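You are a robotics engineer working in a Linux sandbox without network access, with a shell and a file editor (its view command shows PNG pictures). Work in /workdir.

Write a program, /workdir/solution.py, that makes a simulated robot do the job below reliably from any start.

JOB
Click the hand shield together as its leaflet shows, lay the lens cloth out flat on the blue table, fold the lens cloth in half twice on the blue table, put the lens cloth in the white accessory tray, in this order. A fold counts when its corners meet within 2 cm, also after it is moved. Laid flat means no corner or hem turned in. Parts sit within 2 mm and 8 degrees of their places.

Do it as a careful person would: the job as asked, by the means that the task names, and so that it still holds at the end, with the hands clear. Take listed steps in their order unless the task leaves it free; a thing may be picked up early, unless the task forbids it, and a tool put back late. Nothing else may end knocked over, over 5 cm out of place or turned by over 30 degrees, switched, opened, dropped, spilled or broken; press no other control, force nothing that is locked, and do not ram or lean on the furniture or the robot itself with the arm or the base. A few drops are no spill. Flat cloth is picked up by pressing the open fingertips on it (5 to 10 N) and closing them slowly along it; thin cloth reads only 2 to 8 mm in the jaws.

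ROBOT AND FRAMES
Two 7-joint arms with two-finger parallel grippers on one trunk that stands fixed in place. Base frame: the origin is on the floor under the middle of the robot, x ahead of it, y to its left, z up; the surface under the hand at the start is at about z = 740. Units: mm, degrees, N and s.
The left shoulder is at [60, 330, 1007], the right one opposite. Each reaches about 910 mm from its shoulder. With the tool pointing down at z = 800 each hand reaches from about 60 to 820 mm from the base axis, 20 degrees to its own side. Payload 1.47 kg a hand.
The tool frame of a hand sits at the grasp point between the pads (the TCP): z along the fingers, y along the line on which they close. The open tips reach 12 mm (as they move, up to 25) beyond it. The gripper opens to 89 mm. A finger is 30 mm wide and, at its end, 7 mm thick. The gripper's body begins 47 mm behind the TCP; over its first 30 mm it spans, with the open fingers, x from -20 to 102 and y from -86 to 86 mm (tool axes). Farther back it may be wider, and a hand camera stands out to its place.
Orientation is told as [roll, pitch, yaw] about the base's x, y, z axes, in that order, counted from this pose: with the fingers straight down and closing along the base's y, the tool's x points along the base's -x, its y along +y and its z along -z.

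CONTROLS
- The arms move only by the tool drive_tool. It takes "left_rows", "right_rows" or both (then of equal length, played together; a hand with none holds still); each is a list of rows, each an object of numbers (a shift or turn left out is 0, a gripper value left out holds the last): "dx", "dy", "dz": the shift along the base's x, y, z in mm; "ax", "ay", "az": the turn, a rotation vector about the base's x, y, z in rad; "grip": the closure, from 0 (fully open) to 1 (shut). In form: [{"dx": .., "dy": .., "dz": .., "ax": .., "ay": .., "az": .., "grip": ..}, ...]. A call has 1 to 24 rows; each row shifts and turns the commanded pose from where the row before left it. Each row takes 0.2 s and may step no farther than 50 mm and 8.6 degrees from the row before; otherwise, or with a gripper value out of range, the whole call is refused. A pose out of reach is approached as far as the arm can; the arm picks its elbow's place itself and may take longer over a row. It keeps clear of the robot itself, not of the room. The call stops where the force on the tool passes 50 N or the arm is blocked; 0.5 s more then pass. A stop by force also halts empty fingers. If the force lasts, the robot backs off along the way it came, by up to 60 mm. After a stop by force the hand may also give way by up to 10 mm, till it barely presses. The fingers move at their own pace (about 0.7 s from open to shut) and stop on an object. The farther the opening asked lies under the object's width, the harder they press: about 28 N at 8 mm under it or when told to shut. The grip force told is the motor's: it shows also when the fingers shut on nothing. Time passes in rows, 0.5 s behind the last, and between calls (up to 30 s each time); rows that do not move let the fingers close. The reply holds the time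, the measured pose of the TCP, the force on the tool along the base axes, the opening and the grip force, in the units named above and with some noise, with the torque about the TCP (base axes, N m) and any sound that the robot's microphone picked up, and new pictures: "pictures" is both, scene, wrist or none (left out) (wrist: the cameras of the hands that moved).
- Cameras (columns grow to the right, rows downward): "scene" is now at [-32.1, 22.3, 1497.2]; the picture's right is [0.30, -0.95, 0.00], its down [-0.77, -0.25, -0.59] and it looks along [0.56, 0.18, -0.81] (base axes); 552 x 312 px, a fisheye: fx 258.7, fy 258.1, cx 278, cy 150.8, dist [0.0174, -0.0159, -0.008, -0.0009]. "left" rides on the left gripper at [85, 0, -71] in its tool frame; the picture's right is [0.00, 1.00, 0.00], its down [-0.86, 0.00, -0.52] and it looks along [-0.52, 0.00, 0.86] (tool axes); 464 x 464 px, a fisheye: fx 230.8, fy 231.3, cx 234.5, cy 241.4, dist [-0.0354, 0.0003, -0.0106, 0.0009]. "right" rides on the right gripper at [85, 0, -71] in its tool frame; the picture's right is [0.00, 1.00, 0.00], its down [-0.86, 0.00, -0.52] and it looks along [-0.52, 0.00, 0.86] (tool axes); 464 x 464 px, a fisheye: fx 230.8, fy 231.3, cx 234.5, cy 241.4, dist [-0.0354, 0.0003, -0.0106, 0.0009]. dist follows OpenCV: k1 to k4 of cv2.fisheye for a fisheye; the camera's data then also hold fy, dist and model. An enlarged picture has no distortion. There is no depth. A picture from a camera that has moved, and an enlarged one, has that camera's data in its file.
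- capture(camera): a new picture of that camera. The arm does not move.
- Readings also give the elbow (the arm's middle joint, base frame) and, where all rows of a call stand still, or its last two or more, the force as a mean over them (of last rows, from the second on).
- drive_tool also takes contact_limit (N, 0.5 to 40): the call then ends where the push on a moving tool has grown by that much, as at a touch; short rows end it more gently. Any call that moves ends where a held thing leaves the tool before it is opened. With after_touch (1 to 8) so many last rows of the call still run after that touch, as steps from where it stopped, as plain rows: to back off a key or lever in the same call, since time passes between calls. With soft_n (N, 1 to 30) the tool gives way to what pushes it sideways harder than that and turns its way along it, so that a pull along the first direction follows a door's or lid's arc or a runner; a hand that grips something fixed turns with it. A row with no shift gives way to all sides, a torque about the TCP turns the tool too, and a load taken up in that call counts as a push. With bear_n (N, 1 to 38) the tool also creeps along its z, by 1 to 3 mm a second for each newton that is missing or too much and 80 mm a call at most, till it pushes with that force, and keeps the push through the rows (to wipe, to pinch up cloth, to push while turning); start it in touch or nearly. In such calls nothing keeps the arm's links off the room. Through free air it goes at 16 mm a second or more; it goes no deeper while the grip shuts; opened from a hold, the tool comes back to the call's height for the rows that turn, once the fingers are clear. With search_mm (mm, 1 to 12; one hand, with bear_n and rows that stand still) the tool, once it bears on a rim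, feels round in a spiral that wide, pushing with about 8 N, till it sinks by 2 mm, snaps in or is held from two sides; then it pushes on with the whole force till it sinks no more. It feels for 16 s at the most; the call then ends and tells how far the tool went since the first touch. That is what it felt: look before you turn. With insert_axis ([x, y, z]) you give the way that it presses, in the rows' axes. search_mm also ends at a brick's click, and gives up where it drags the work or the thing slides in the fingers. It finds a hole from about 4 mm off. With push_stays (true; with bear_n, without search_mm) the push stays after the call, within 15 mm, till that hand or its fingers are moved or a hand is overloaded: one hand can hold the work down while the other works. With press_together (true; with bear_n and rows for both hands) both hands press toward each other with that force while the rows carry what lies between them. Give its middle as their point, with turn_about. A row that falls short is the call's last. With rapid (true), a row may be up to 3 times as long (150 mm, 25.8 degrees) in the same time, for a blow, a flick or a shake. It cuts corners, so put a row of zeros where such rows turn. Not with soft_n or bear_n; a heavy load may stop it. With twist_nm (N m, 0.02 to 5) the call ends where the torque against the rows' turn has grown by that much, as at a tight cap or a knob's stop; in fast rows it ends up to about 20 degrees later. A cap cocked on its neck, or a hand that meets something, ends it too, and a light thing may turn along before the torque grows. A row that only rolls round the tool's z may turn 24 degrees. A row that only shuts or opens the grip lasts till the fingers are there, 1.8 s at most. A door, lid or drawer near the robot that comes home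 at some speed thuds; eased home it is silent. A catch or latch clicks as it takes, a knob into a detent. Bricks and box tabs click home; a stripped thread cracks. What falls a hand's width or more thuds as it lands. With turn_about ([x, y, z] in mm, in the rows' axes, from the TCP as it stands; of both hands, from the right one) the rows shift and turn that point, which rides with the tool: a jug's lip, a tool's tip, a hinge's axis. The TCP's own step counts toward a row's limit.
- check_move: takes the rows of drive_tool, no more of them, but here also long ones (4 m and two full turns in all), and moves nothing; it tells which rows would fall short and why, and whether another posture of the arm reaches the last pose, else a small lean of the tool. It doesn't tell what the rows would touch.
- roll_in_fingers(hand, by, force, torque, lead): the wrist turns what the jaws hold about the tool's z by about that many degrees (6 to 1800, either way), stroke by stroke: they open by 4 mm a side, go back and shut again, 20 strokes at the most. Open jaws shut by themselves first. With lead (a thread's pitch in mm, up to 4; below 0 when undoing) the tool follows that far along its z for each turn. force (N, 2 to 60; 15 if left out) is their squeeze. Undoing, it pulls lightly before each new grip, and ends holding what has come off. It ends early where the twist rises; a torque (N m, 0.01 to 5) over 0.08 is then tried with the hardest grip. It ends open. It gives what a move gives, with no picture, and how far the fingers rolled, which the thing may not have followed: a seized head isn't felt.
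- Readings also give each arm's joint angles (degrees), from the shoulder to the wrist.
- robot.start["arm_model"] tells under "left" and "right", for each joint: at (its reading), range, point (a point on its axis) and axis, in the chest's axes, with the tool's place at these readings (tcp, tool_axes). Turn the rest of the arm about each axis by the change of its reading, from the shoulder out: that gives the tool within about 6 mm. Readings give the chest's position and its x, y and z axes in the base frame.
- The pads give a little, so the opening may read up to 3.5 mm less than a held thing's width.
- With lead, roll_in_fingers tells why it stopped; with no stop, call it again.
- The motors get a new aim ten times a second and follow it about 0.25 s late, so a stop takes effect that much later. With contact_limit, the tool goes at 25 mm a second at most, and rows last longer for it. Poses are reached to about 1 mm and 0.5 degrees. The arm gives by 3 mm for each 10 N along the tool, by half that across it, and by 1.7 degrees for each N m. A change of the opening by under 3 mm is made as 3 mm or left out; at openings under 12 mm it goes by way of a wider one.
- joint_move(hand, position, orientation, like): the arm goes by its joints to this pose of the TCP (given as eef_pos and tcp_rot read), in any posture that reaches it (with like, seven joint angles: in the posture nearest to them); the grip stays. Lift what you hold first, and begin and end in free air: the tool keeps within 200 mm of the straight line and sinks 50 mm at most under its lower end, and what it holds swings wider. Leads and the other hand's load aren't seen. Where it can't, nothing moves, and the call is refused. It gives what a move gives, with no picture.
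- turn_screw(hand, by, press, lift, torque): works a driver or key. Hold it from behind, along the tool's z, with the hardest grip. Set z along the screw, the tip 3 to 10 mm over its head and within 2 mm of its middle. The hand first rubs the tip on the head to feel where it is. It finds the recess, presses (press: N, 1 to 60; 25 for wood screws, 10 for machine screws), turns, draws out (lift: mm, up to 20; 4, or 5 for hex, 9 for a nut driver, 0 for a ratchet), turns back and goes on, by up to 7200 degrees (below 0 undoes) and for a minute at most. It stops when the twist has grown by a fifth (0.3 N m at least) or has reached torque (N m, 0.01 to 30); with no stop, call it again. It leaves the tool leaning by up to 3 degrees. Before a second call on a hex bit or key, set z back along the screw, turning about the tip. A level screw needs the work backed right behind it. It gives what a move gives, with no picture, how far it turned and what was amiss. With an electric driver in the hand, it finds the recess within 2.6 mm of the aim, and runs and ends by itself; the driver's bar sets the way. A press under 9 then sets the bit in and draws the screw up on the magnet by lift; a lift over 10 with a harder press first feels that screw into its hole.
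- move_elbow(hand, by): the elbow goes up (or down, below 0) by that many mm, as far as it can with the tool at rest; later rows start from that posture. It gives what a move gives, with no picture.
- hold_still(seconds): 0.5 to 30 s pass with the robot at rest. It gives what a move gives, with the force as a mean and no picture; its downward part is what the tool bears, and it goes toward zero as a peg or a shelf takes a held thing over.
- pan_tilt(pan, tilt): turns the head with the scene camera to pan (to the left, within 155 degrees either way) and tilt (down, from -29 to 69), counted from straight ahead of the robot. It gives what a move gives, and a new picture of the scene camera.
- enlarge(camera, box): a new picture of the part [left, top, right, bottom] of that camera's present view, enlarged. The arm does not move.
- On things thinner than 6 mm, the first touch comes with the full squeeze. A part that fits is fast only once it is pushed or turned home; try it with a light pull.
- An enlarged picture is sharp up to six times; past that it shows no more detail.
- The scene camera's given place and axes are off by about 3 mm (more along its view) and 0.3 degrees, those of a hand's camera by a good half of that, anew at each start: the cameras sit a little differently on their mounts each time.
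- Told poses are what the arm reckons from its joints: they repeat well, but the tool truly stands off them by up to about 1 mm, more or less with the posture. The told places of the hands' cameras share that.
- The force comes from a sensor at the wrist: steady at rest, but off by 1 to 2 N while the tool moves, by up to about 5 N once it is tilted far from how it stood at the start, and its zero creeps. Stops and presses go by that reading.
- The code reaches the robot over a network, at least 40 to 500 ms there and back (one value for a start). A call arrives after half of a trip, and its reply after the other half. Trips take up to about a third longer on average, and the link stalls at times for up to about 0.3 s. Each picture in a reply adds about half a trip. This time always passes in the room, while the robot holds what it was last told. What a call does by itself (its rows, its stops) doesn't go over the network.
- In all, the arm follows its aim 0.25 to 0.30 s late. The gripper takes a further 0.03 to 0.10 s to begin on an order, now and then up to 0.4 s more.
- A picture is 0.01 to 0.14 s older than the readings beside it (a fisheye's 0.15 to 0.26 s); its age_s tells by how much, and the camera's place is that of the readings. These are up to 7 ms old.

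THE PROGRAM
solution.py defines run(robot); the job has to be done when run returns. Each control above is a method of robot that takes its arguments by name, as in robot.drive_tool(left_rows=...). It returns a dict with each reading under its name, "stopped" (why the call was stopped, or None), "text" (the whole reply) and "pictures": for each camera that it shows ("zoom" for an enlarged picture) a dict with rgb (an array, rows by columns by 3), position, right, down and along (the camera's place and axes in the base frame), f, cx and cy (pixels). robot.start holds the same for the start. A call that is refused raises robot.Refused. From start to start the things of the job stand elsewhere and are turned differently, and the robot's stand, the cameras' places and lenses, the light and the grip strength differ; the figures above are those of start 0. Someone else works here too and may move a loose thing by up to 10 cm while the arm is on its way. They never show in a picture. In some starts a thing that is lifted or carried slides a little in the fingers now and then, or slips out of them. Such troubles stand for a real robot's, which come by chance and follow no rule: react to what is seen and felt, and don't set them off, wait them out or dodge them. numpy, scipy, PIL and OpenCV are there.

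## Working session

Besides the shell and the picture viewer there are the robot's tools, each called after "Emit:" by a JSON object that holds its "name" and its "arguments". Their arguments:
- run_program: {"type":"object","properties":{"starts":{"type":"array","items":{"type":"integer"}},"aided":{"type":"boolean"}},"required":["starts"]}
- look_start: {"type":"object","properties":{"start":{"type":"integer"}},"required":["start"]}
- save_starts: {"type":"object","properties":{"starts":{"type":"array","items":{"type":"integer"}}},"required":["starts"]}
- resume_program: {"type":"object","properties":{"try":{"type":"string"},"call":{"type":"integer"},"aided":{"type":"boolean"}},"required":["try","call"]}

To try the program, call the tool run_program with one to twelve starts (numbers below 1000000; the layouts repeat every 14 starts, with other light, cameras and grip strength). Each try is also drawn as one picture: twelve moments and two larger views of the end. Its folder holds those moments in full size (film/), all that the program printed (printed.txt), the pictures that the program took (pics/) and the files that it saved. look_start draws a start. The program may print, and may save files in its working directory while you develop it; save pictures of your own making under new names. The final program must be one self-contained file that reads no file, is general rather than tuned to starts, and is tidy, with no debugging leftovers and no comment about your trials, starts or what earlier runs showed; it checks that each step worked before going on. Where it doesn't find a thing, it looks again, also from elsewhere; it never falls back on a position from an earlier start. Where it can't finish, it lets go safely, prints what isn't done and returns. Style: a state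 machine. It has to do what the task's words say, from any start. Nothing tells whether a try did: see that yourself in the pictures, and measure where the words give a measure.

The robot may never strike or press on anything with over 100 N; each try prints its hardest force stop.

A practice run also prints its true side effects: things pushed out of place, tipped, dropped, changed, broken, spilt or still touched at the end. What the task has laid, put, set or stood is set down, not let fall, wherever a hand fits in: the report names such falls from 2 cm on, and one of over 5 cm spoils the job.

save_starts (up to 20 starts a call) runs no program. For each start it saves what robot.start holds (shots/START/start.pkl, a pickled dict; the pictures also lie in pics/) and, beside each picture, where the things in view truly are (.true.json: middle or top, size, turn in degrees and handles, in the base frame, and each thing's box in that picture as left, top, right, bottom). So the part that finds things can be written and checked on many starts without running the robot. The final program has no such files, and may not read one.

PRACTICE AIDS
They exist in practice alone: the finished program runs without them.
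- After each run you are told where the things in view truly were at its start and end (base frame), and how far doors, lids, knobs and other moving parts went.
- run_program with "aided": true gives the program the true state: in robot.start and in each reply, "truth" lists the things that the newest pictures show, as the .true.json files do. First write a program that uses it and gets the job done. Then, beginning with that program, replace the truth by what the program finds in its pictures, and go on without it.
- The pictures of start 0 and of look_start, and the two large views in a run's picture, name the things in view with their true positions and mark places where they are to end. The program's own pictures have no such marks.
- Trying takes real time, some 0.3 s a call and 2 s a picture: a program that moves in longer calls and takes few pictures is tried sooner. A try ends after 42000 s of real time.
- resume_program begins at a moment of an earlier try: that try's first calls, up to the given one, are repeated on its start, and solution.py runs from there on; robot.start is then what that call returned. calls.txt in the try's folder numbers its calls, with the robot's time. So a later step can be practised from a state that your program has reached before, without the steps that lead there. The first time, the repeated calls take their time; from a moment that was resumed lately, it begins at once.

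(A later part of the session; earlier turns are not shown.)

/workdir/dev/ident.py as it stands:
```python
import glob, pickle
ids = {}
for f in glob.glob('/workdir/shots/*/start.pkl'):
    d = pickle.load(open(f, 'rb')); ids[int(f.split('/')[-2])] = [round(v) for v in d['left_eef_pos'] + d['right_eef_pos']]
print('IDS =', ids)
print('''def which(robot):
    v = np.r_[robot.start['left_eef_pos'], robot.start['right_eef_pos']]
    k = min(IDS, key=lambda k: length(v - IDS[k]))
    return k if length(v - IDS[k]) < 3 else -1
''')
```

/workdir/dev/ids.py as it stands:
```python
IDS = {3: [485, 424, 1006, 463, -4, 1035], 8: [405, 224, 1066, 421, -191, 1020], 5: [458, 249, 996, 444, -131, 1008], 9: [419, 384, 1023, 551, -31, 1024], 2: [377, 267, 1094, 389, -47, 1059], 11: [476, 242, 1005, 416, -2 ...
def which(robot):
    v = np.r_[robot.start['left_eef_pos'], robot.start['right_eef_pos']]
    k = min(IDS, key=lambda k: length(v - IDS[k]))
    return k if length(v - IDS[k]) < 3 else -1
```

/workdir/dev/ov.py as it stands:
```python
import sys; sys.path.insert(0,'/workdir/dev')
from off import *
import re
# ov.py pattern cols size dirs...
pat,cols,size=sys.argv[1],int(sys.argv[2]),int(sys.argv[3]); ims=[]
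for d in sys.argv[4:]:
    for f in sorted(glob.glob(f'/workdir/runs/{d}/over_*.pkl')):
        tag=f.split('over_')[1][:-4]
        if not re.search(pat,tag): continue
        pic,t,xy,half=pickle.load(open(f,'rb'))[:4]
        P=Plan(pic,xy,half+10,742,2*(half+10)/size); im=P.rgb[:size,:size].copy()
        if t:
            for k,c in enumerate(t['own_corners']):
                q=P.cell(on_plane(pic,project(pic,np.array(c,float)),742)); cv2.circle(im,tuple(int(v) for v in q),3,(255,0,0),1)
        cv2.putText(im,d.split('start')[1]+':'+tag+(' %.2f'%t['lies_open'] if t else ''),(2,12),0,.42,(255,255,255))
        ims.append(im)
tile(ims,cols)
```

```bash
cd /workdir; cat dev/e12.py dev/dbg.py dev/mk.sh
```

```text
def fold_one(self, c):
    rig, L, R = self.rig, self.L, self.R
    back = OPT['bias'] * unit(c[0] - c[3])
    a, b = (c[0] + c[3]) / 2 + back, (c[1] + c[2]) / 2 + back
    w = unit(b - a); yaw = bearing(w) + 180
    st = {R: footing(R, a + 14 * w, yaw, 15), L: footing(L, b - 8 * w, yaw, -12)}
    self.follow({h: [shifted(s, dz=110)] for h, s in st.items()}); pinch(rig, st, OPT['open1'], 10)
    sr, sl = stance_of(R, 270), stance_of(L, 270)
    d = length(sl[:2] - sr[:2]) + 2
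    def both(u, v, way, z, lean, right, up=0):
        return stance(self.p(u, v, z + up), way + 180, right, 90), stance(at(self.p(u, v) + d * heading(way), TABLE + z), way + 180, lean, 90)
    way = bearing(w); first = sr[:2] - self.o
    self.both([(shifted(sr, dz=150), shifted(sl, dz=150))] + [both(*(first + s * ([12, 195] - first)), way + s * (14 - way), 165, 10 * s, 25 + 17 * s) for s in (.2, .4, .6, .8, 1)], 150)
    self.holding(); peek(rig, 'hang1', self.p(150, 200)); rig.robot.hold_still(seconds=1.3); peek(rig, 'hang1b', self.p(150, 200))
    self.both([both(12, 195, 14, 132, 10, 42), both(20, 135, 11, 112, 10, 36)], 100); peek(rig, 'mid1', self.p(150, 200))
    self.both([both(30, 45, 6, 35, 10, 22), both(32, 10, 4, 15, 10, 16, 6)], 100); peek(rig, 'laid1', self.p(150, 200))
    let_go(rig, (L, R))

def fold_two(self, c):
    rig, L, R = self.rig, self.L, self.R
    a, b = (c[0] + c[3]) / 2, (c[1] + c[2]) / 2
    w = unit(b - a); yaw = bearing(w) + 180
    self.follow({L: [shifted(footing(L, b - 5 * w, yaw, -OPT['lean2']), dz=100)]})
    shape = see(rig, L, b, 45, 'E')
    o = shape.outline - b; o = o[(np.abs(o @ [w[1], -w[0]]) < 30) & (o @ w > -25)]
    log('E hem', np.round(np.percentile(o @ w, [5, 50, 95]), 1)); b = b + w * np.median(o @ w)
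    pinch(rig, {L: footing(L, b - OPT['inset'] * w, yaw, -OPT['lean2'])}, OPT['open2'], 10)
    keep('lift', (rig.enlarge('left', [150, 190, 320, 360]), b, w)); ct(rig.seen, 'E lifted')
    pull = max(0, self.o[1] + 30 - a[1]); L.move(L.aim + at(pull * w, 0), speed=60); a = a + pull * w
    self.follow({R: [shifted(footing(R, a + 14 * w, yaw, 33), dz=100)]})
    shape = see(rig, R, a, 45, 'O')
    o = shape.outline - a; o = o[(np.abs(o @ [w[1], -w[0]]) < 30) & (o @ w < 25)]
    log('O hem', pull, np.round(np.percentile(o @ w, [5, 50, 95]), 1)); a = a + w * np.median(o @ w)
    pinch(rig, {R: footing(R, a + 14 * w, yaw, 33)}, OPT['open2'], 10)
    sr, sl = stance_of(R, 270), stance_of(L, 270)
    side = np.array([w[1], -w[0]])
    def both(along, z):
        return [np.r_[at(s[:2] + along * side, TABLE + z), s[3:]] for s in (sr, sl)]
    self.both([both(0, 60)], 130); keep('lift2', (rig.capture('left'), rig.capture('right'))); ct(rig.seen, 'E 60')
    self.both([both(0, 165), both(65, 160)], 130)
    self.holding(); peek(rig, 'hang2', a + 70 * w)
    self.both([both(65, 135), both(20, 110), both(-70, 28), both(-105, 16)], 100); peek(rig, 'laid2', a + 70 * w)
    rig.drive({h: h.rows(opening=26) + [{}] + h.rows(h.aim - at(40 * side, 0), speed=80) + h.rows(h.aim + 70 * UP) for h in (L, R)})

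def rub(C, xy, by, force=2):
    L = C.L
    C.follow({L: [stance(at(xy, TABLE + 50), 270), stance(at(xy, TABLE + 6), 270)]}, opening=0)
    L.drive([{}, {}, {}], bear_n=force)
    L.drive(L.rows(L.aim + at(by, 0), speed=40) + [{}], bear_n=force)
    L.move(L.aim + 40 * UP)

def hem_look(C, c, tag):
    b = (c[1] + c[2]) / 2
    C.follow({C.L: [shifted(footing(C.L, b, 270, -18), dz=100)]})
    see(C.rig, C.L, b, 45, tag); keep(tag + 'wide', C.rig.capture('left'))

def run(robot):
    rig = Rig(robot)
    L, R = rig.left, rig.right
    OPT.update(carry=0, open1=42, open2=42, inset=8, lean2=18, bias=0)
    C = Cloth(rig, 320, 322.5); home, slant = np.array([500.0, 763.0]), 4.0
    robot.hold_still(seconds=30); robot.hold_still(seconds=30)
    fold_one(C, report(C.survey('flat'), 'flat')); C.park_right()
    c = report(C.survey('fold1'), 'fold1')
    for p in (c[1], c[2]): see(rig, L, p, 40, 'open')
    fold_two(C, c); C.park_right()
    c = report(C.survey('fold2'), 'fold2'); see(rig, L, c[2], 40, 'open2')
    t = truth(rig.seen, 'white accessory tray') or truth(rig.robot.capture(camera='scene'), 'white accessory tray')
    move_tray(rig, np.array((t.get('top') or t['centre'])[:2]), wrap(t['yaw'], 90), home, slant)
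    C.carry(c, home, slant)
    look_down(rig, L, home, 260, 130, 'tray')
# ---- development only
import os, pickle
def truth(o, name):
    for t in o.get('truth') or []:
        if t['name'] == name: return t
def ct(o, tag=''):
    t = truth(o, 'lens cloth')
    if t: log('   cloth', tag, str(t['own_corners']).replace('.0', ''), t['top_z'], t['lies_open'])
    return t
def log(*a):
    with open('log.txt', 'a') as f: print(*a, file=f)
def keep(name, obj):
    pickle.dump(obj, open(name + '.pkl', 'wb'))
_note = Rig.note
def _n(self, r):
    _note(self, r)
    s = 't%.1f' % r.get('t', -1)
    for a in (self.left, self.right):
        k = np.r_[a.position, a.opening, a.axes.ravel() * 50, a.force]
        if np.abs(getattr(a, '_k', 1e9) - k).max() > 1.5:
            a._k = k
            s += f" {a.name[0]} {a.reading('eef_pos')} {a.reading('tcp_rot')} F{a.reading('wrist_force')} T{a.reading('torque')} w{a.opening}/{a.reading('grasp_force')} J{[int(j) for j in a.reading('joint angles')]}".replace(', ', ',')
    known = ('t:', 'left_', 'right_', 'chest', 'head', 'pictures', 'left joints', 'right joints')
    extra = [l for l in r.get('text', '').split('\n') if not l.startswith(known)]
    log(s, str(r.get('stopped') or '')[:70], ' | '.join(l[:200] for l in extra if l != r.get('stopped')))
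    return r
Rig.note = _n
#!/bin/bash
cd /workdir/dev; python3 ident.py > ids.py; cat core.py dbg.py ids.py "$@" > ../solution.py; python3 -m py_compile ../solution.py; date
```

Emit:
{"name": "resume_program", "arguments": {"try": "013_start2", "call": 110, "aided": true}}

```text
start 2: the program ran to its end; ended at 370 s after 78 calls; force stops 0; side effects: none; picture: runs/016_start2/film.png
truly, at the start (base frame, mm): clear cover glass middle [640.0, 12.0, 759.0], turned -90.0 degrees; dark green filter glass middle [560.0, 12.0, 759.0], turned -90.0 degrees; clear cover glass middle [480.0, 12.0, 759.0], turned -90.0 degrees; yellow glass retainer middle [383.0, -55.0, 756.0], turned 46.0 degrees; black shield grip middle [384.0, 205.0, 771.0], turned 0.0 degrees; lens cloth middle [461.0, 463.0, 760.0], its own corners [[434.0, 566.0, 741.0], [471.0, 438.0, 741.0], [422.0, 347.0, 741.0], [493.0, 382.0, 770.0]], 21% lying open; blue table top [670.0, 490.0, 740.0], turned -90.0 degrees; white accessory tray top [500.0, 763.0, 744.0], turned -86.0 degrees; short kitting board middle [520.0, 130.0, 749.0], turned -90.0 degrees; hand shield middle [554.0, 208.0, 766.0], turned -90.0 degrees
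truly, at the end (base frame, mm): clear cover glass middle [640.0, 12.0, 759.0], turned -90.0 degrees; dark green filter glass middle [560.0, 12.0, 759.0], turned -90.0 degrees; clear cover glass middle [480.0, 12.0, 759.0], turned -90.0 degrees; yellow glass retainer middle [383.0, -55.0, 756.0], turned 46.0 degrees; black shield grip middle [384.0, 205.0, 771.0], turned 0.0 degrees; lens cloth middle [486.0, 788.0, 759.0], its own corners [[467.0, 829.0, 749.0], [430.0, 862.0, 750.0], [396.0, 862.0, 745.0], [480.0, 834.0, 749.0]], 26% lying open; blue table top [670.0, 490.0, 740.0], turned -90.0 degrees; white accessory tray top [501.0, 766.0, 744.0], turned -86.0 degrees; white accessory tray middle [501.0, 766.0, 755.0], turned -86.0 degrees; short kitting board middle [520.0, 130.0, 749.0], turned -90.0 degrees; hand shield middle [554.0, 208.0, 766.0], turned -90.0 degrees; folded orange t-shirt middle [560.0, 1116.0, 769.0], turned -89.0 degrees; folded orange t-shirt middle [566.0, 1108.0, 749.0], turned -91.0 degrees
```

```bash
cd /workdir; grep -vE "^t[0-9]" runs/016_start2/log.txt; python3 dev/ov.py '.' 5 380 016_start2; ls runs/016_start2/pics | head -60
```

```text
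   cloth flat [[611, 656, 746], [320, 635, 741], [341, 341, 741], [633, 360, 741]] 747.0 1.0
flat area 1.006 [[339, 341], [316, 632], [609, 655], [632, 364]] size 294 292 corner gaps [5, 5, 0, 2] side gaps [1, 1, 1, 1]
GRIP right [484. 376. 750. 274.  -3.  45.] 42 -> 2.5 4.6
GRIP left [465. 622. 743. 274.   1. -12.] 42 -> 2.5 6.9
   cloth hang1 [[598, 562, 781], [590, 568, 782], [308, 495, 782], [316, 486, 772]] 915.0 0.15
   cloth hang1b [[598, 561, 781], [590, 567, 782], [309, 494, 783], [317, 485, 772]] 915.0 0.15
   cloth mid1 [[591, 552, 741], [585, 559, 742], [300, 487, 741], [314, 473, 741]] 865.0 0.22
   cloth laid1 [[611, 471, 741], [606, 480, 741], [310, 456, 741], [314, 459, 741]] 780.0 0.47
   cloth fold1 [[611, 471, 741], [605, 479, 742], [311, 457, 741], [314, 459, 741]] 756.0 0.5
fold1 area 0.540 [[318, 307], [306, 463], [603, 486], [616, 331]] size 298 156 corner gaps [5, 4, 6, 14] side gaps [5, 2, 1, 3]
   cloth open [[611, 471, 741], [605, 479, 742], [311, 457, 741], [314, 459, 741]] 756.0 0.5
   cloth open [[611, 471, 741], [605, 479, 742], [311, 457, 741], [314, 459, 741]] 756.0 0.5
   cloth E [[611, 471, 741], [605, 479, 742], [311, 457, 741], [314, 459, 741]] 756.0 0.5
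E hem [-2.8 -2.3 -1.9]
GRIP left [456. 451. 744. 274.   1. -18.] 42 -> 2.0 28.3
   cloth E lifted [[592, 487, 741], [580, 494, 742], [328, 475, 741], [331, 476, 741]] 772.0 0.46
   cloth O [[594, 486, 741], [578, 519, 742], [324, 501, 741], [329, 476, 741]] 773.0 0.5
O hem 33.465919904108546 [-8.9 -6.7 20.6]
GRIP right [463. 371. 748. 274.  -3.  36.] 42 -> 3.1 3.4
   cloth E 60 [[578, 474, 741], [556, 513, 741], [347, 501, 741], [344, 467, 741]] 815.0 0.41
   cloth hang2 [[511, 432, 741], [518, 509, 770], [513, 509, 768], [498, 416, 741]] 915.0 0.1
   cloth laid2 [[508, 425, 741], [480, 494, 744], [454, 517, 748], [495, 421, 741]] 772.0 0.29
   cloth fold2 [[509, 425, 741], [465, 502, 747], [453, 518, 745], [496, 422, 741]] 767.0 0.31
fold2 area 0.340 [[334, 319], [315, 502], [476, 519], [495, 335]] size 162 185 corner gaps [26, 5, 21, 10] side gaps [16, 7, 1, 14]
   cloth open2 [[509, 425, 741], [465, 502, 747], [453, 518, 745], [496, 422, 741]] 767.0 0.31
GRIP left [346. 335. 743. 235.  -7. -10.] 40 -> 1.7 27.9
   cloth carried [[404, 867, 810], [348, 887, 801], [365, 865, 757], [427, 848, 772]] 984.0 0.13
   cloth tray [[467, 829, 749], [430, 862, 750], [396, 862, 745], [480, 834, 749]] 784.0 0.26
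136_left.json
136_left.png
143_left.json
143_left.png
151_scene.json
151_scene.png
152_zoom.json
152_zoom.png
154_zoom.json
154_zoom.png
156_zoom.json
156_zoom.png
158_zoom.json
158_zoom.png
164_left.json
164_left.png
166_zoom.json
166_zoom.png
168_zoom.json
168_zoom.png
171_zoom.json
171_zoom.png
177_zoom.json
177_zoom.png
181_right.json
181_right.png
182_zoom.json
182_zoom.png
189_left.json
189_left.png
190_right.json
190_right.png
192_zoom.json
192_zoom.png
194_zoom.json
194_zoom.png
200_left.json
200_left.png
202_zoom.json
202_zoom.png
214_zoom.json
214_zoom.png
223_left.json
223_left.png
```

View /workdir/pics/m.png

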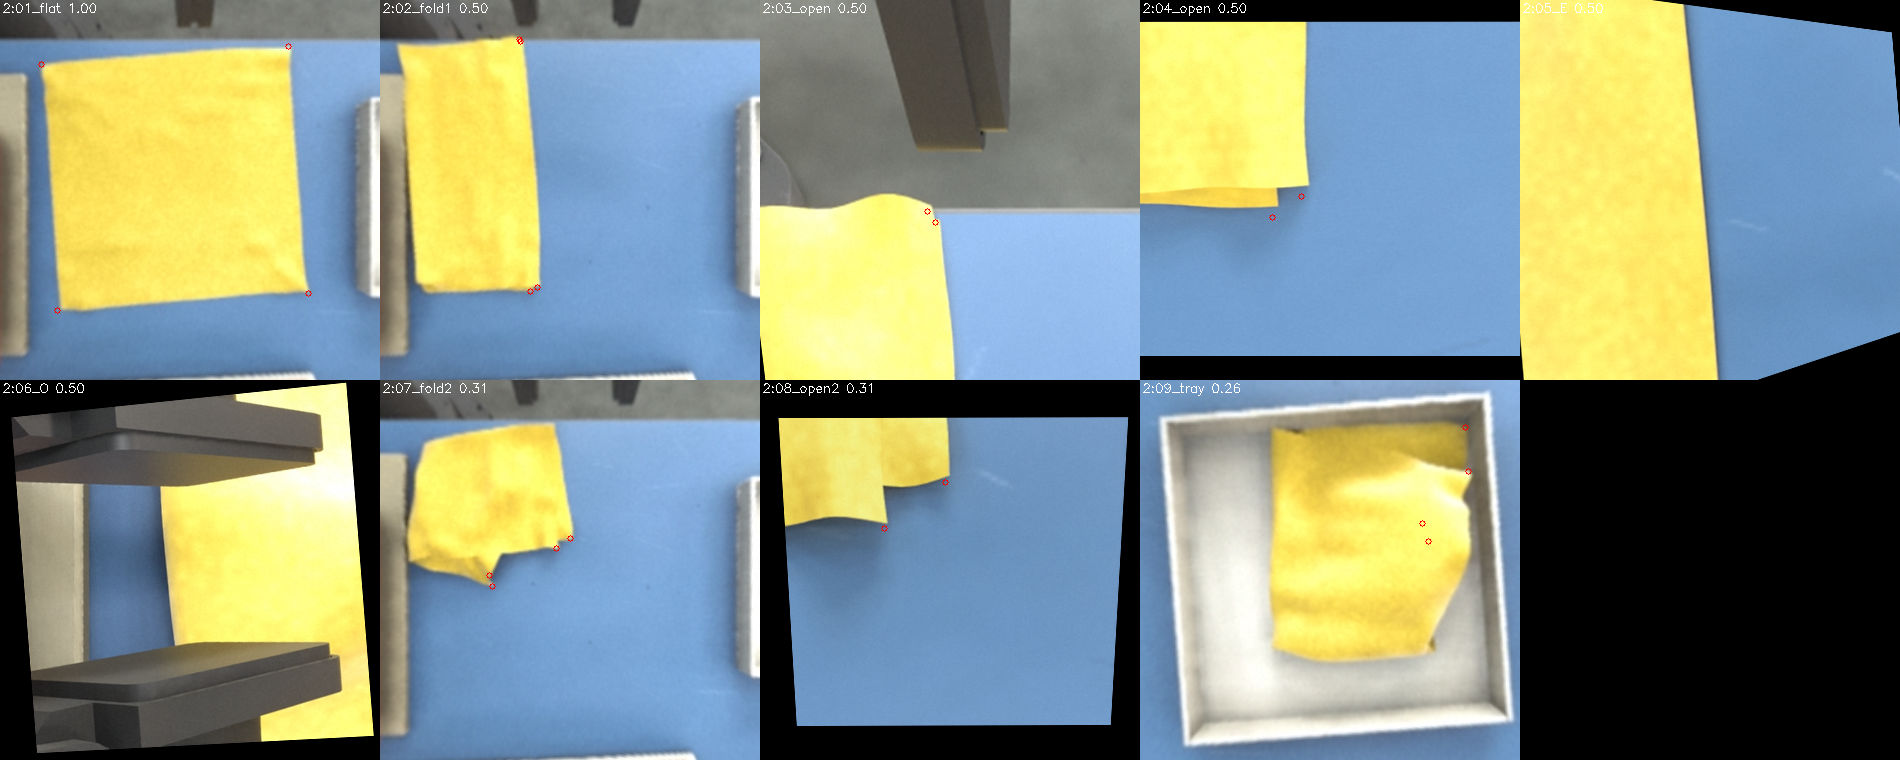

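```bash
cd /workdir; cat dev/mont.py; cd runs/016_start2/pics; python3 ../../../dev/mont.py /workdir/pics/m.png 4 470 0 152_zoom.png 156_zoom.png 158_zoom.png 171_zoom.png 177_zoom.png 189_left.png 192_zoom.png 194_zoom.png; grep -E "^t[0-9]" ../log.txt | sed -n 1,24p | cut -c1-330
```

```text
import sys
from PIL import Image, ImageDraw
def mont(files, out, cols=4, size=None, rot=0, label=True):
    ims=[Image.open(f).convert('RGB').rotate(rot) for f in files]
    if size: ims=[im.resize((size, int(size*im.height/im.width)), Image.LANCZOS) for im in ims]
    w=max(i.width for i in ims); h=max(i.height for i in ims)
    W=Image.new('RGB',(w*min(cols,len(ims)),h*((len(ims)+cols-1)//cols)))
    for i,im in enumerate(ims):
        if label: ImageDraw.Draw(im).text((3,3),'/'.join(files[i].replace('/pics','').split('/')[-2:]),fill=(255,0,255))
        W.paste(im,((i%cols)*w,(i//cols)*h))
    W.save(out)
if __name__=='__main__':
    out,cols,size,rot=sys.argv[1:5]
    mont(sys.argv[5:],out,int(cols),int(size),int(rot))
t246.8 l [421.3,517.3,1010.9] [0.1,6.3,-180.0] F[0.4,-0.1,0.1] T[0.0,0.06,0.03] w0.0/19.6 J[-7,-19,-19,129,-3,63,-24] r [330.0,92.9,1014.8] [-0.1,0.0,-134.9] F[-0.3,-0.1,0.3] T[0.0,-0.04,-0.01] w45.6/0.1 J[14,6,45,103,-4,72,15]  
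t247.6  
t251.8 l [464.9,626.6,878.5] [0.0,-11.7,-85.4] F[0.1,0.6,0.4] T[-0.08,0.02,0.03] w0.0/19.8 J[-16,18,-26,109,19,62,42] r [485.2,357.3,878.5] [0.3,44.8,-85.9] F[0.3,-1.1,0.9] T[0.01,0.03,0.0] w45.6/0.0 J[26,67,49,62,-18,29,-42]  
t253.2 l [464.4,628.2,773.8] [-0.2,-11.7,-85.4] F[0.4,0.5,0.0] T[-0.08,0.06,0.02] w41.7/0.0 J[-18,29,-22,112,27,50,35] r [486.0,352.8,772.3] [0.3,44.8,-85.8] F[0.3,-1.0,1.1] T[-0.02,0.03,0.02] w42.3/0.0 J[28,77,47,60,-19,22,-47]  
t254.2 l [465.4,626.6,767.5] [0.1,-11.6,-85.4] F[-0.4,0.3,3.5] T[-0.01,-0.01,0.04] w41.7/0.0 J[-18,30,-22,113,27,48,35] r [485.2,357.1,768.6] [0.2,44.8,-85.9] F[0.3,-1.1,0.9] T[0.01,0.03,0.01] w42.3/0.1 J[29,79,47,58,-19,22,-47]  
t260.0 l [468.0,627.3,768.4] [0.4,-11.5,-85.6] F[1.6,0.4,10.5] T[0.06,-0.06,0.01] w2.5/8.2 J[-18,30,-22,112,27,48,35] r [487.3,366.7,768.0] [0.3,45.3,-85.8] F[0.8,-1.8,9.3] T[0.04,0.03,0.01] w3.6/7.8 J[31,81,48,53,-18,24,-48]  
t261.2 l [464.7,625.3,776.5] [-0.2,-11.8,-85.4] F[0.2,0.1,0.2] T[-0.03,0.04,0.02] w2.5/6.9 J[-18,28,-22,113,26,50,36] r [484.2,365.7,774.3] [0.0,44.8,-85.8] F[0.3,-1.2,0.8] T[0.03,0.03,0.0] w2.5/4.6 J[31,79,47,55,-18,25,-47]  
t266.6 l [564.0,572.2,930.2] [-9.5,2.5,-166.2] F[-0.2,0.0,-0.4] T[-0.02,-0.03,0.02] w2.0/6.3 J[-9,16,-15,104,-5,56,-6] r [330.7,496.5,918.1] [-57.8,16.8,-175.4] F[0.6,-1.2,1.1] T[-0.08,0.05,0.06] w2.5/4.6 J[58,66,26,56,0,3,42]  
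t272.1 l [574.5,499.8,876.6] [-9.8,1.9,-169.1] F[-0.1,0.1,0.0] T[-0.01,-0.01,0.02] w2.0/7.3 J[-3,17,-12,111,-7,49,0] r [340.1,444.2,871.5] [-36.1,7.0,-171.3] F[0.2,-0.8,0.8] T[0.01,0.0,-0.01] w2.5/4.6 J[59,61,16,55,1,30,51]  
t274.8 l [591.3,346.2,780.1] [-9.9,0.7,-175.9] F[-0.2,0.2,0.1] T[-0.03,-0.02,0.02] w2.5/6.9 J[7,27,-7,113,-10,39,13] r [352.0,327.2,784.8] [-15.9,1.2,-176.2] F[0.0,0.0,0.3] T[-0.03,-0.03,-0.04] w2.5/4.8 J[56,52,11,74,-3,39,60]  
t277.0 l [590.7,340.2,848.7] [-9.8,0.7,-175.9] F[0.4,0.0,-0.3] T[0.0,0.06,0.03] w26.0/0.1 J[8,20,-6,111,-10,49,12] r [350.4,318.9,851.7] [-15.5,1.1,-176.2] F[-0.4,-0.6,-0.5] T[0.07,-0.06,-0.03] w26.3/0.1 J[55,45,12,76,-2,45,60]  
t279.9 r [329.6,94.2,1015.0] [0.0,0.0,-135.0] F[-0.3,0.0,0.2] T[-0.01,-0.05,-0.01] w26.3/0.2 J[41,5,17,103,-1,71,13]  
t282.1 l [421.2,518.6,1010.2] [0.1,6.0,-179.9] F[0.3,0.1,0.2] T[-0.01,0.04,0.02] w26.3/0.2 J[-6,-18,-20,128,-4,63,-24]  
t282.9  
t283.9  
t284.8  
t288.2 l [456.0,464.8,868.5] [-0.2,-17.8,-85.1] F[0.5,0.9,0.5] T[-0.11,0.07,0.01] w26.3/0.1 J[-9,3,-16,130,21,55,54]  
t289.0  
t290.4 l [454.9,461.2,773.5] [0.0,-18.1,-85.5] F[0.0,0.5,0.2] T[-0.06,0.01,0.05] w42.3/0.1 J[-10,15,-14,133,31,42,44]  
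t291.4 l [455.9,460.1,768.7] [0.0,-17.8,-85.4] F[-0.8,1.2,5.8] T[0.01,0.2,0.03] w42.3/0.7 J[-10,16,-14,133,32,41,44]  
t297.2 l [456.9,459.9,769.4] [0.2,-17.8,-85.7] F[-0.3,0.9,9.0] T[0.01,0.1,0.02] w4.8/4.9 J[-10,16,-14,133,32,41,44]  
t298.4 l [455.5,458.9,779.8] [0.2,-17.8,-85.7] F[0.3,0.1,0.0] T[-0.02,0.04,0.01] w2.0/28.3 J[-10,14,-14,133,30,42,45]  
t299.9 l [452.7,492.0,780.1] [0.2,-17.8,-85.7] F[0.5,0.3,0.0] T[-0.04,0.07,0.01] w2.0/28.3 J[-12,16,-16,130,30,45,42]  
t302.4 r [462.0,363.5,867.4] [0.2,37.9,-85.4] F[0.3,-0.9,0.5] T[0.04,0.04,0.0] w26.3/0.0 J[39,60,30,60,0,34,-46]  
```

View /workdir/pics/m.png

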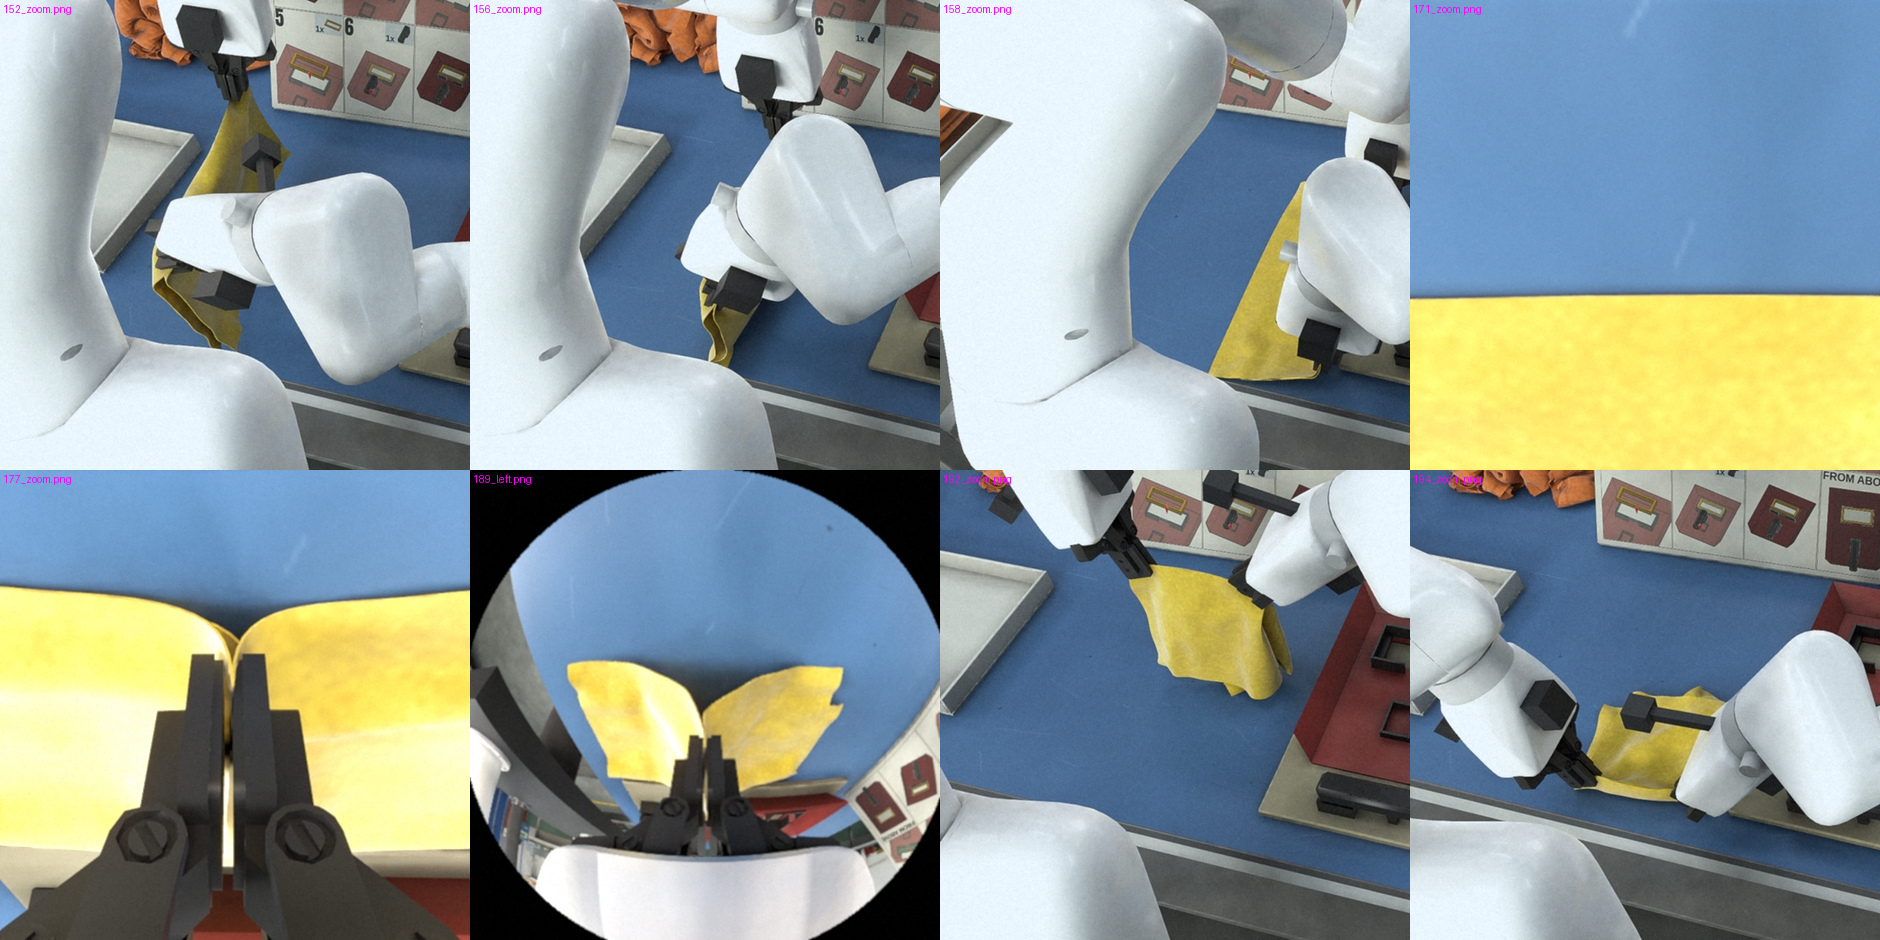

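```bash
cd /workdir; for r in 012_start1 014_start2 015_start2; do echo == $r; grep -B5 -E "^GRIP left" runs/$r/log.txt | cut -c1-150 | grep -vE "^--" | head -50; done; ls runs/012_start1 runs/012_start1/pics
```

```text
== 012_start1
t161.5 l [538.4,482.7,772.8] [-0.2,-12.3,-92.8] F[-0.1,0.5,-0.2] T[-0.08,-0.01,0.02] w41.6/0.1 J[-33,27,13,115,7,43,59] r [527.7,227.1,773.3] [0.2,14.
t162.5 l [539.1,481.8,767.7] [-0.2,-12.3,-92.8] F[0.3,0.3,1.0] T[-0.05,0.03,0.0] w41.6/0.0 J[-33,27,13,115,7,42,59] r [528.3,228.5,768.2] [0.2,14.9,-9
t164.7 l [539.6,481.8,768.2] [0.2,-11.8,-92.8] F[-0.3,0.6,6.9] T[0.0,0.03,0.02] w2.1/28.0 J[-33,27,12,116,7,41,59] r [528.3,230.2,768.7] [0.4,15.0,-92
t165.9 l [538.7,480.6,779.3] [0.0,-12.1,-92.8] F[0.1,0.4,0.2] T[-0.05,0.02,0.0] w2.1/27.7 J[-33,26,13,116,7,43,59] r [527.0,229.0,776.9] [0.2,14.9,-92
GRIP right [528. 234. 743. 267.   1.  15.] 42 -> 2.1 27.6
GRIP left [539. 477. 743. 267.  -1. -12.] 42 -> 2.1 27.7
   cloth E [[664, 361, 741], [366, 366, 741], [373, 362, 742], [664, 369, 743]] 754.0 0.51
t187.2 l [518.2,358.6,774.8] [-0.2,-18.2,-90.0] F[0.1,0.5,0.4] T[-0.05,0.01,0.01] w42.0/0.2 J[-25,20,15,127,20,38,63]  
t188.1 l [518.3,356.8,769.1] [-0.2,-18.2,-90.0] F[0.1,0.9,1.0] T[-0.08,0.03,0.01] w42.0/0.0 J[-25,20,15,127,20,37,63]  
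t190.5 l [519.4,356.4,769.4] [0.0,-17.9,-90.1] F[-0.7,0.0,6.2] T[-0.01,0.02,0.03] w3.6/27.6 J[-24,20,15,127,20,37,63]  
t191.7 l [518.1,356.0,780.9] [-0.2,-18.0,-90.0] F[0.0,0.5,-0.1] T[-0.08,-0.01,0.03] w3.2/28.2 J[-24,19,15,127,20,38,63]  
GRIP left [518. 350. 744. 270.  -0. -18.] 42 -> 3.2 28.2
   cloth E [[659, 362, 742], [383, 370, 741], [388, 364, 742], [659, 365, 744]] 756.0 0.48
t197.1 l [518.4,358.1,772.8] [0.1,-18.2,-90.7] F[0.2,0.4,0.4] T[-0.04,0.03,0.02] w42.4/0.1 J[-23,20,14,127,21,38,61]  
t198.1 l [518.2,355.7,768.2] [0.1,-18.1,-90.7] F[0.0,0.6,0.5] T[-0.06,0.01,0.02] w42.4/0.0 J[-23,20,14,127,21,37,61]  
t203.8 l [520.7,355.2,768.6] [0.4,-18.0,-90.7] F[-0.1,0.7,7.4] T[0.03,-0.09,0.03] w4.4/5.8 J[-23,21,14,127,21,36,61]  
t205.0 l [518.4,355.2,780.3] [0.4,-17.9,-90.8] F[-0.1,0.5,0.2] T[-0.06,0.0,0.02] w4.4/5.2 J[-23,19,14,128,21,38,62]  
GRIP left [518. 350. 744. 270.  -0. -18.] 42 -> 4.4 5.2
t236.8 l [424.9,241.4,876.5] [0.2,7.9,-139.7] F[0.0,0.7,0.2] T[-0.12,0.01,-0.01] w26.4/0.2 J[-17,-16,34,148,3,40,53]  
t238.1 l [424.7,241.3,771.6] [-0.2,7.7,-139.7] F[-0.1,0.4,0.5] T[-0.07,0.02,0.0] w36.5/0.1 J[-23,5,36,151,-26,21,78]  
t239.1 l [425.7,241.1,767.7] [-0.1,7.7,-139.7] F[-0.3,0.4,2.4] T[-0.1,0.03,-0.01] w36.5/0.1 J[-23,6,35,150,-29,21,79]  
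t240.4 l [427.0,241.7,768.1] [0.0,7.8,-139.7] F[-0.3,1.1,6.5] T[-0.13,0.08,-0.01] w1.5/27.9 J[-23,6,35,150,-29,21,79]  
t241.6 l [425.2,241.5,781.0] [-0.1,7.7,-139.7] F[0.0,0.4,0.1] T[-0.07,0.0,-0.01] w1.5/27.8 J[-24,3,37,151,-22,22,74]  
GRIP left [429. 245. 742. 220.   6.   5.] 36 -> 1.5 27.8
== 014_start2
t191.1 l [464.7,631.0,773.0] [-0.3,-11.9,-85.5] F[0.2,0.3,0.6] T[-0.04,0.03,0.03] w41.7/0.1 J[-19,30,-22,112,27,50,35] r [486.6,348.3,773.0] [0.1,42.0
t192.1 l [464.1,628.8,768.0] [-0.3,-11.9,-85.5] F[0.2,0.4,0.5] T[-0.04,0.02,0.04] w41.7/0.0 J[-19,30,-22,112,27,49,35] r [486.1,350.3,769.7] [0.0,41.9
t194.3 l [465.2,629.5,768.2] [-0.2,-11.7,-85.5] F[-1.1,0.1,7.2] T[-0.04,0.08,0.04] w2.0/28.5 J[-19,30,-22,112,27,49,35] r [486.7,355.0,769.3] [0.3,42.
t195.5 l [464.8,628.1,779.4] [-0.3,-11.9,-85.5] F[0.5,0.5,-0.2] T[-0.09,0.08,0.01] w2.0/28.0 J[-18,29,-22,112,26,51,36] r [485.5,354.9,780.3] [0.0,41.
GRIP right [484. 369. 749. 274.  -3.  42.] 42 -> 0.8 28.2
GRIP left [465. 624. 743. 274.   1. -12.] 42 -> 2.0 28.0
E hem [-2.7 -2.4 -2.1]
t229.6 l [463.3,468.2,774.1] [0.3,-18.1,-83.6] F[0.1,0.5,0.4] T[-0.05,0.02,0.03] w42.0/0.1 J[-5,17,-19,131,34,43,44]  
t230.6 l [463.4,466.4,768.9] [0.2,-18.0,-83.6] F[0.2,0.6,1.1] T[-0.07,0.09,0.03] w42.0/0.6 J[-5,17,-19,131,35,42,43]  
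t232.6 l [464.0,465.7,769.2] [0.3,-17.6,-83.6] F[-0.6,1.2,6.6] T[-0.01,0.01,0.06] w2.0/27.8 J[-5,17,-19,131,34,42,44]  
t233.8 l [462.5,464.5,781.2] [0.1,-17.7,-83.6] F[0.2,0.3,-0.1] T[-0.07,0.03,0.04] w2.0/28.0 J[-5,15,-20,132,33,43,45]  
GRIP left [464. 457. 744. 277.   2. -18.] 42 -> 2.0 28.0
== 015_start2
t192.7 l [464.3,629.3,773.9] [-0.1,-11.8,-85.5] F[0.2,0.5,0.6] T[-0.05,0.02,0.04] w41.7/0.0 J[-18,29,-22,112,27,50,35] r [485.9,354.6,772.5] [0.1,45.0
t193.7 l [464.9,627.9,767.5] [0.0,-11.8,-85.4] F[-0.6,0.5,3.5] T[-0.01,0.02,0.04] w41.7/0.3 J[-19,30,-22,112,27,49,35] r [484.8,359.0,768.3] [0.1,45.0
t199.5 l [465.8,628.0,767.8] [0.2,-11.8,-85.6] F[0.1,0.7,9.0] T[-0.01,0.08,0.02] w2.8/3.2 J[-19,30,-22,112,27,49,35] r [486.5,367.0,767.8] [0.4,45.3,-
t201.3 l [464.1,626.8,776.7] [-0.2,-12.0,-85.6] F[0.1,0.3,0.2] T[-0.04,0.03,0.02] w2.0/27.3 J[-18,29,-22,112,26,50,35] r [484.5,366.4,774.4] [0.1,44.8
GRIP right [484. 377. 750. 274.  -3.  45.] 42 -> 2.0 7.1
GRIP left [465. 623. 743. 274.   1. -12.] 42 -> 2.0 27.3
E hem [-3.7 -2.4 -1.8]
t252.6 l [465.9,488.4,774.1] [0.1,-18.0,-89.1] F[0.3,0.7,0.7] T[-0.08,0.03,0.03] w41.7/0.0 J[-7,19,-20,127,32,47,38]  
t253.7 l [466.4,487.2,769.0] [0.1,-18.0,-89.1] F[0.5,0.8,0.6] T[-0.11,0.09,0.02] w41.7/0.4 J[-7,20,-20,127,32,46,38]  
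t259.5 l [467.6,486.6,769.2] [0.3,-17.9,-89.0] F[-1.1,1.2,6.7] T[-0.05,0.06,0.04] w2.5/4.3 J[-7,20,-20,127,33,46,38]  
t260.7 l [466.0,485.3,780.6] [-0.2,-18.0,-88.9] F[0.2,0.7,0.3] T[-0.09,0.04,0.03] w2.5/4.9 J[-6,18,-21,127,31,47,40]  
GRIP left [468. 479. 744. 271.   0. -18.] 42 -> 2.5 4.9
t305.4 l [355.1,354.5,877.0] [0.3,-12.0,-136.5] F[0.5,0.4,0.0] T[-0.07,0.07,0.02] w33.9/0.1 J[14,-20,-23,150,-1,58,37]  
t306.6 l [356.5,355.8,773.2] [0.2,-12.1,-136.4] F[0.4,0.4,0.4] T[-0.07,0.04,0.02] w40.0/0.1 J[17,-1,-26,155,10,36,26]  
t307.6 l [355.5,355.2,768.2] [0.4,-11.9,-136.4] F[1.4,2.1,1.7] T[-0.11,0.04,0.07] w40.0/0.0 J[17,-1,-26,155,11,35,25]  
t309.5 l [355.3,355.1,768.2] [0.5,-11.7,-136.4] F[0.3,1.2,6.5] T[0.0,-0.03,0.04] w1.7/27.6 J[17,-1,-26,156,11,35,25]  
t310.7 l [354.8,354.8,781.0] [0.4,-11.9,-136.4] F[0.3,0.5,0.1] T[-0.08,0.04,0.04] w1.7/27.8 J[17,-4,-26,155,8,37,27]  
GRIP left [350. 351. 743. 224.  -9.  -8.] 40 -> 1.7 27.8
runs/012_start1:
calls.txt
film
film.png
log.txt
over_01_flat.pkl
over_02_fold1.pkl
over_03_E.pkl
over_04_E.pkl
over_05_fold2.pkl
over_06_carried.pkl
pics
printed.txt
solution.py

runs/012_start1/pics:
111_zoom.json
111_zoom.png
114_left.json
114_left.png
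115_zoom.json
115_zoom.png
124_scene.json
124_scene.png
125_zoom.json
125_zoom.png
127_zoom.json
127_zoom.png
132_zoom.json
132_zoom.png
134_zoom.json
134_zoom.png
140_zoom.json
140_zoom.png
145_zoom.json
145_zoom.png
151_zoom.json
151_zoom.png
159_zoom.json
159_zoom.png
161_zoom.json
161_zoom.png
166_zoom.json
166_zoom.png
174_zoom.json
174_zoom.png
182_zoom.json
182_zoom.png
```

```bash
cd /workdir; sed -n 148,182p runs/016_start2/calls.txt | cut -c1-170; cat dev/e4.py
```

```text
148 302.4 s drive_tool
149 303.3 s drive_tool
150 303.3 s capture
151 303.5 s enlarge
152 304.9 s drive_tool
153 305.9 s drive_tool
154 311.7 s drive_tool
155 312.9 s drive_tool
156 313.9 s drive_tool
157 314.0 s capture
158 314.1 s capture
159 316.4 s drive_tool
160 316.5 s enlarge
161 320.7 s drive_tool
162 320.8 s enlarge
163 323.4 s drive_tool
164 326.4 s drive_tool
165 329.6 s drive_tool
166 330.4 s drive_tool
167 330.4 s capture
168 331.3 s drive_tool
169 331.4 s enlarge
170 334.3 s drive_tool
171 336.6 s drive_tool
172 338.8 s drive_tool
173 343.2 s drive_tool
174 344.5 s drive_tool
175 345.5 s drive_tool
176 347.5 s drive_tool
177 348.7 s drive_tool
178 354.3 s drive_tool
179 355.6 s drive_tool
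180 355.7 s enlarge
181 360.0 s drive_tool
182 360.8 s drive_tool
def yellow(rgb):
    c = cv2.GaussianBlur(rgb, (3, 3), 0).astype(float)
    return (np.minimum(c[..., 0], c[..., 1] * 1.25) - c[..., 2] > 0.3 * c.max(2)) & (c[..., 1] > 0.68 * c[..., 0]) & (c[..., 0] > 40)
def overhead(rig, arm, xy, h=330, half=190, tag=''):
    az = bearing(np.asarray(xy[:2]) - arm.model.shoulder[:2])
    R = tool(180, 6, 0)
    arm.travel(at(xy, 740 + h) - R @ CAMERA_IN_TOOL + [20, 0, 0], R)
    pic = rig.close_up(arm, square(xy, half, 740)); t = ct(rig.seen, tag)
    keep('over_%s' % tag, (pic, t))
    return pic, t
def cloth_exp(rig, opening, across, inset, bear):
    L, R = rig.left, rig.right
    t = ct(rig.robot.start); c = np.array(t['own_corners'][0]); m = np.array(t['centre'])
    side = frame([.55, .83, -.12], np.array([-.83, .55, 0]))
    if side[2, 0] < 0: side = side @ turn(UP, 180)
    R.travel([360, 60, 1035], side)
    pic, t = overhead(rig, L, m, tag='0')
    plan = Plan(pic, c, 30, 742, .5); mask = yellow(plan.rgb) & (np.hypot(plan.x - c[0], plan.y - c[1]) < 22)
    d = unit([plan.x[mask].mean() - c[0], plan.y[mask].mean() - c[1]])
    g = c[:2] + d * inset
    yaw = 180 + wrap(bearing(d) + (0 if across else 90) - 180, 180)
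    log('corner', c, d, yaw)
    Rg = tool(yaw)
    L.travel(at(g, 850), Rg)
    L.move(at(g, 772), opening=opening)
    L.move(at(g, 750), contact_limit=6)
    rig.enlarge('left', [130, 200, 340, 380])
    rows = [dict(grip=grip_for(o), dx=.01) for o in np.linspace(opening, 0, 5)[1:]] + [{'dx': .01}] * 2
    L.drive(rows, **({'bear_n': 7} if bear else {}))
    rig.enlarge('left', [130, 200, 340, 380])
    L.drive(L.rows(at(g, 900)) + L.rows([500, 290, 1200]))
    if L.opening < 0.3: log('missed'); rig.capture('scene'); ct(rig.seen); return
    for k in range(4):
        if k: L.move(axes=tool(yaw + (1 if yaw < 180 else -1) * 50 * k))
        pic = rig.close_up(R, np.r_[square([500, 290], 110, 1200), square([500, 290], 110, 760)]); keep('hang%d' % k, (pic, ct(rig.seen), L.position, L.axes))
    L.drive(L.rows([645, 320, 1130]) + L.rows([600, 320, 950]) + L.rows([420, 320, 785]))
    L.drive(L.rows(opening=30) + L.rows([420, 320, 860]))
    overhead(rig, L, [560, 320], tag='1')
def asm_exp(rig):
    S = rig.robot.start
    rig.capture('scene'); T = rig.seen['truth']
    shell = np.array(truth(rig.seen, 'hand shield')['centre'])
    W = shell[:2] + [45.5, 0]; K = shell[:2] + [-59.5, 0]
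    arm = rig.left if shell[1] > 120 else rig.right
    other = rig.right if arm is rig.left else rig.left
    other.move([350, 450 * np.sign(other.model.shoulder[1]), 1050])
    yaw = 90 if arm is rig.left else -90
    Rg = tool(yaw)
    glasses = sorted([t['centre'] for t in T if 'glass' in t['name'] and 'retainer' not in t['name']])
    B = shell[:2] + [-120, -90]
    arm.travel(at(shell[:2] + [-34, -128], 880), Rg)
    B = shell[:2] + [105, -122]
    for o in (88, 75, 63, 51, 28, 0):
        B = shell[:2] + [-90, -122]
        arm.move(at(B, 840), tool(yaw + 90 if yaw > 0 else yaw - 90) if False else Rg, opening=o)
        break
    for k, G in enumerate(glasses):
        arm.move(at(G, 840), Rg, opening=66)
        keep('glass%d' % k, rig.close_up(arm, square(G, 75, 760)))
        arm.move(at(G, 779))
        if k == 0:
            arm.move(at(G, 765), contact_limit=4); arm.move(at(G, 779))
        arm.move(opening=46)
        arm.drive(arm.rows(at(G, 830)) + arm.rows(at(W, 830)))
        keep('over%d' % k, (rig.close_up(arm, np.r_[square(W, 70, 770), square(W, 70, 810)]), arm.position, arm.axes))
        arm.move(at(W, 800))
        keep('near%d' % k, (rig.close_up(arm, np.r_[square(W, 70, 770)]), arm.position, arm.axes))
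        arm.move(at(W, 770), contact_limit=6)
        rig.close_up(arm, square(W, 70, 770)); log([t for t in rig.seen['truth'] if 'glass' in t['name']])
        arm.move(opening=62)
        arm.move(at(W, 840))
        keep('after%d' % k, rig.close_up(arm, square(W, 75, 770))); log([t for t in rig.seen['truth'] if 'glass' in t['name']])
    t = [t for t in T if 'retainer' in t['name']][0]
    Rr = tool(yaw + wrap(t['yaw'] + 0 - yaw, 180))
    arm.move(at(t['centre'], 860), Rr, opening=70)
    keep('ret', rig.close_up(arm, square(t['centre'], 80, 760)))
    arm.move(at(t['centre'], 779)); arm.move(opening=44)
    arm.drive(arm.rows(at(t['centre'], 840)) + arm.rows(at(W, 840), Rg) + arm.rows(at(W, 806)))
    keep('near3', (rig.close_up(arm, np.r_[square(W, 70, 770)]), arm.position, arm.axes))
    arm.move(at(W, 780), contact_limit=8)
    arm.move(at(W, 775), contact_limit=15)
    arm.move(at(W, 775), contact_limit=15)
    arm.move(opening=62); arm.move(at(W, 840))
    keep('after3', rig.close_up(arm, square(W, 75, 770)))
    t = [t for t in T if 'grip' in t['name']][0]; G = np.array(t['centre'][:2]) + [0, 33]
    arm.move(at(G, 870), Rg, opening=50)
    keep('grip', rig.close_up(arm, square(t['centre'], 80, 770)))
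    arm.move(at(G, 797)); arm.move(opening=10)
    arm.move(at(G, 860))
    Rk = turn(UP, -90) @ Rg
    if not arm.passable(at(K, 860), Rk): log('not passable')
    arm.travel(at(K, 860), Rk); arm.move(at(K, 817))
    keep('near4', (rig.close_up(arm, np.r_[square(K, 70, 770)]), arm.position, arm.axes))
    arm.move(at(K, 790), contact_limit=8)
    arm.move(at(K, 785), contact_limit=15)
    arm.move(at(K, 785), contact_limit=15)
    arm.move(opening=50); arm.move(at(K, 880))
    keep('after4', rig.close_up(arm, square(K, 110, 770)))
    B = shell[:2] + [-150, -130]
    arm.travel(at(B, 850), Rg)
    for o in (88, 75, 63, 51, 28, 0):
        arm.move(at(B, 785), opening=o); arm.move(at(B, 750), contact_limit=3); log('touch', o, arm.opening, arm.position[2], arm.force[2]); arm.move(at(B, 785))
def run(robot):
    rig = Rig(robot); k = which(robot); log(os.getcwd(), k)
    V = {1: (22, False, 24, True), 5: (22, True, 24, True), 8: (16, False, 20, False), 12: (16, True, 20, False), 4: (22, True, 22, False), 7: (22, False, 24, False), 11: (14, True, 15, True), 13: (28, True, 26, True)}
    if k in V: cloth_exp(rig, *V[k])
    else: asm_exp(rig)
```

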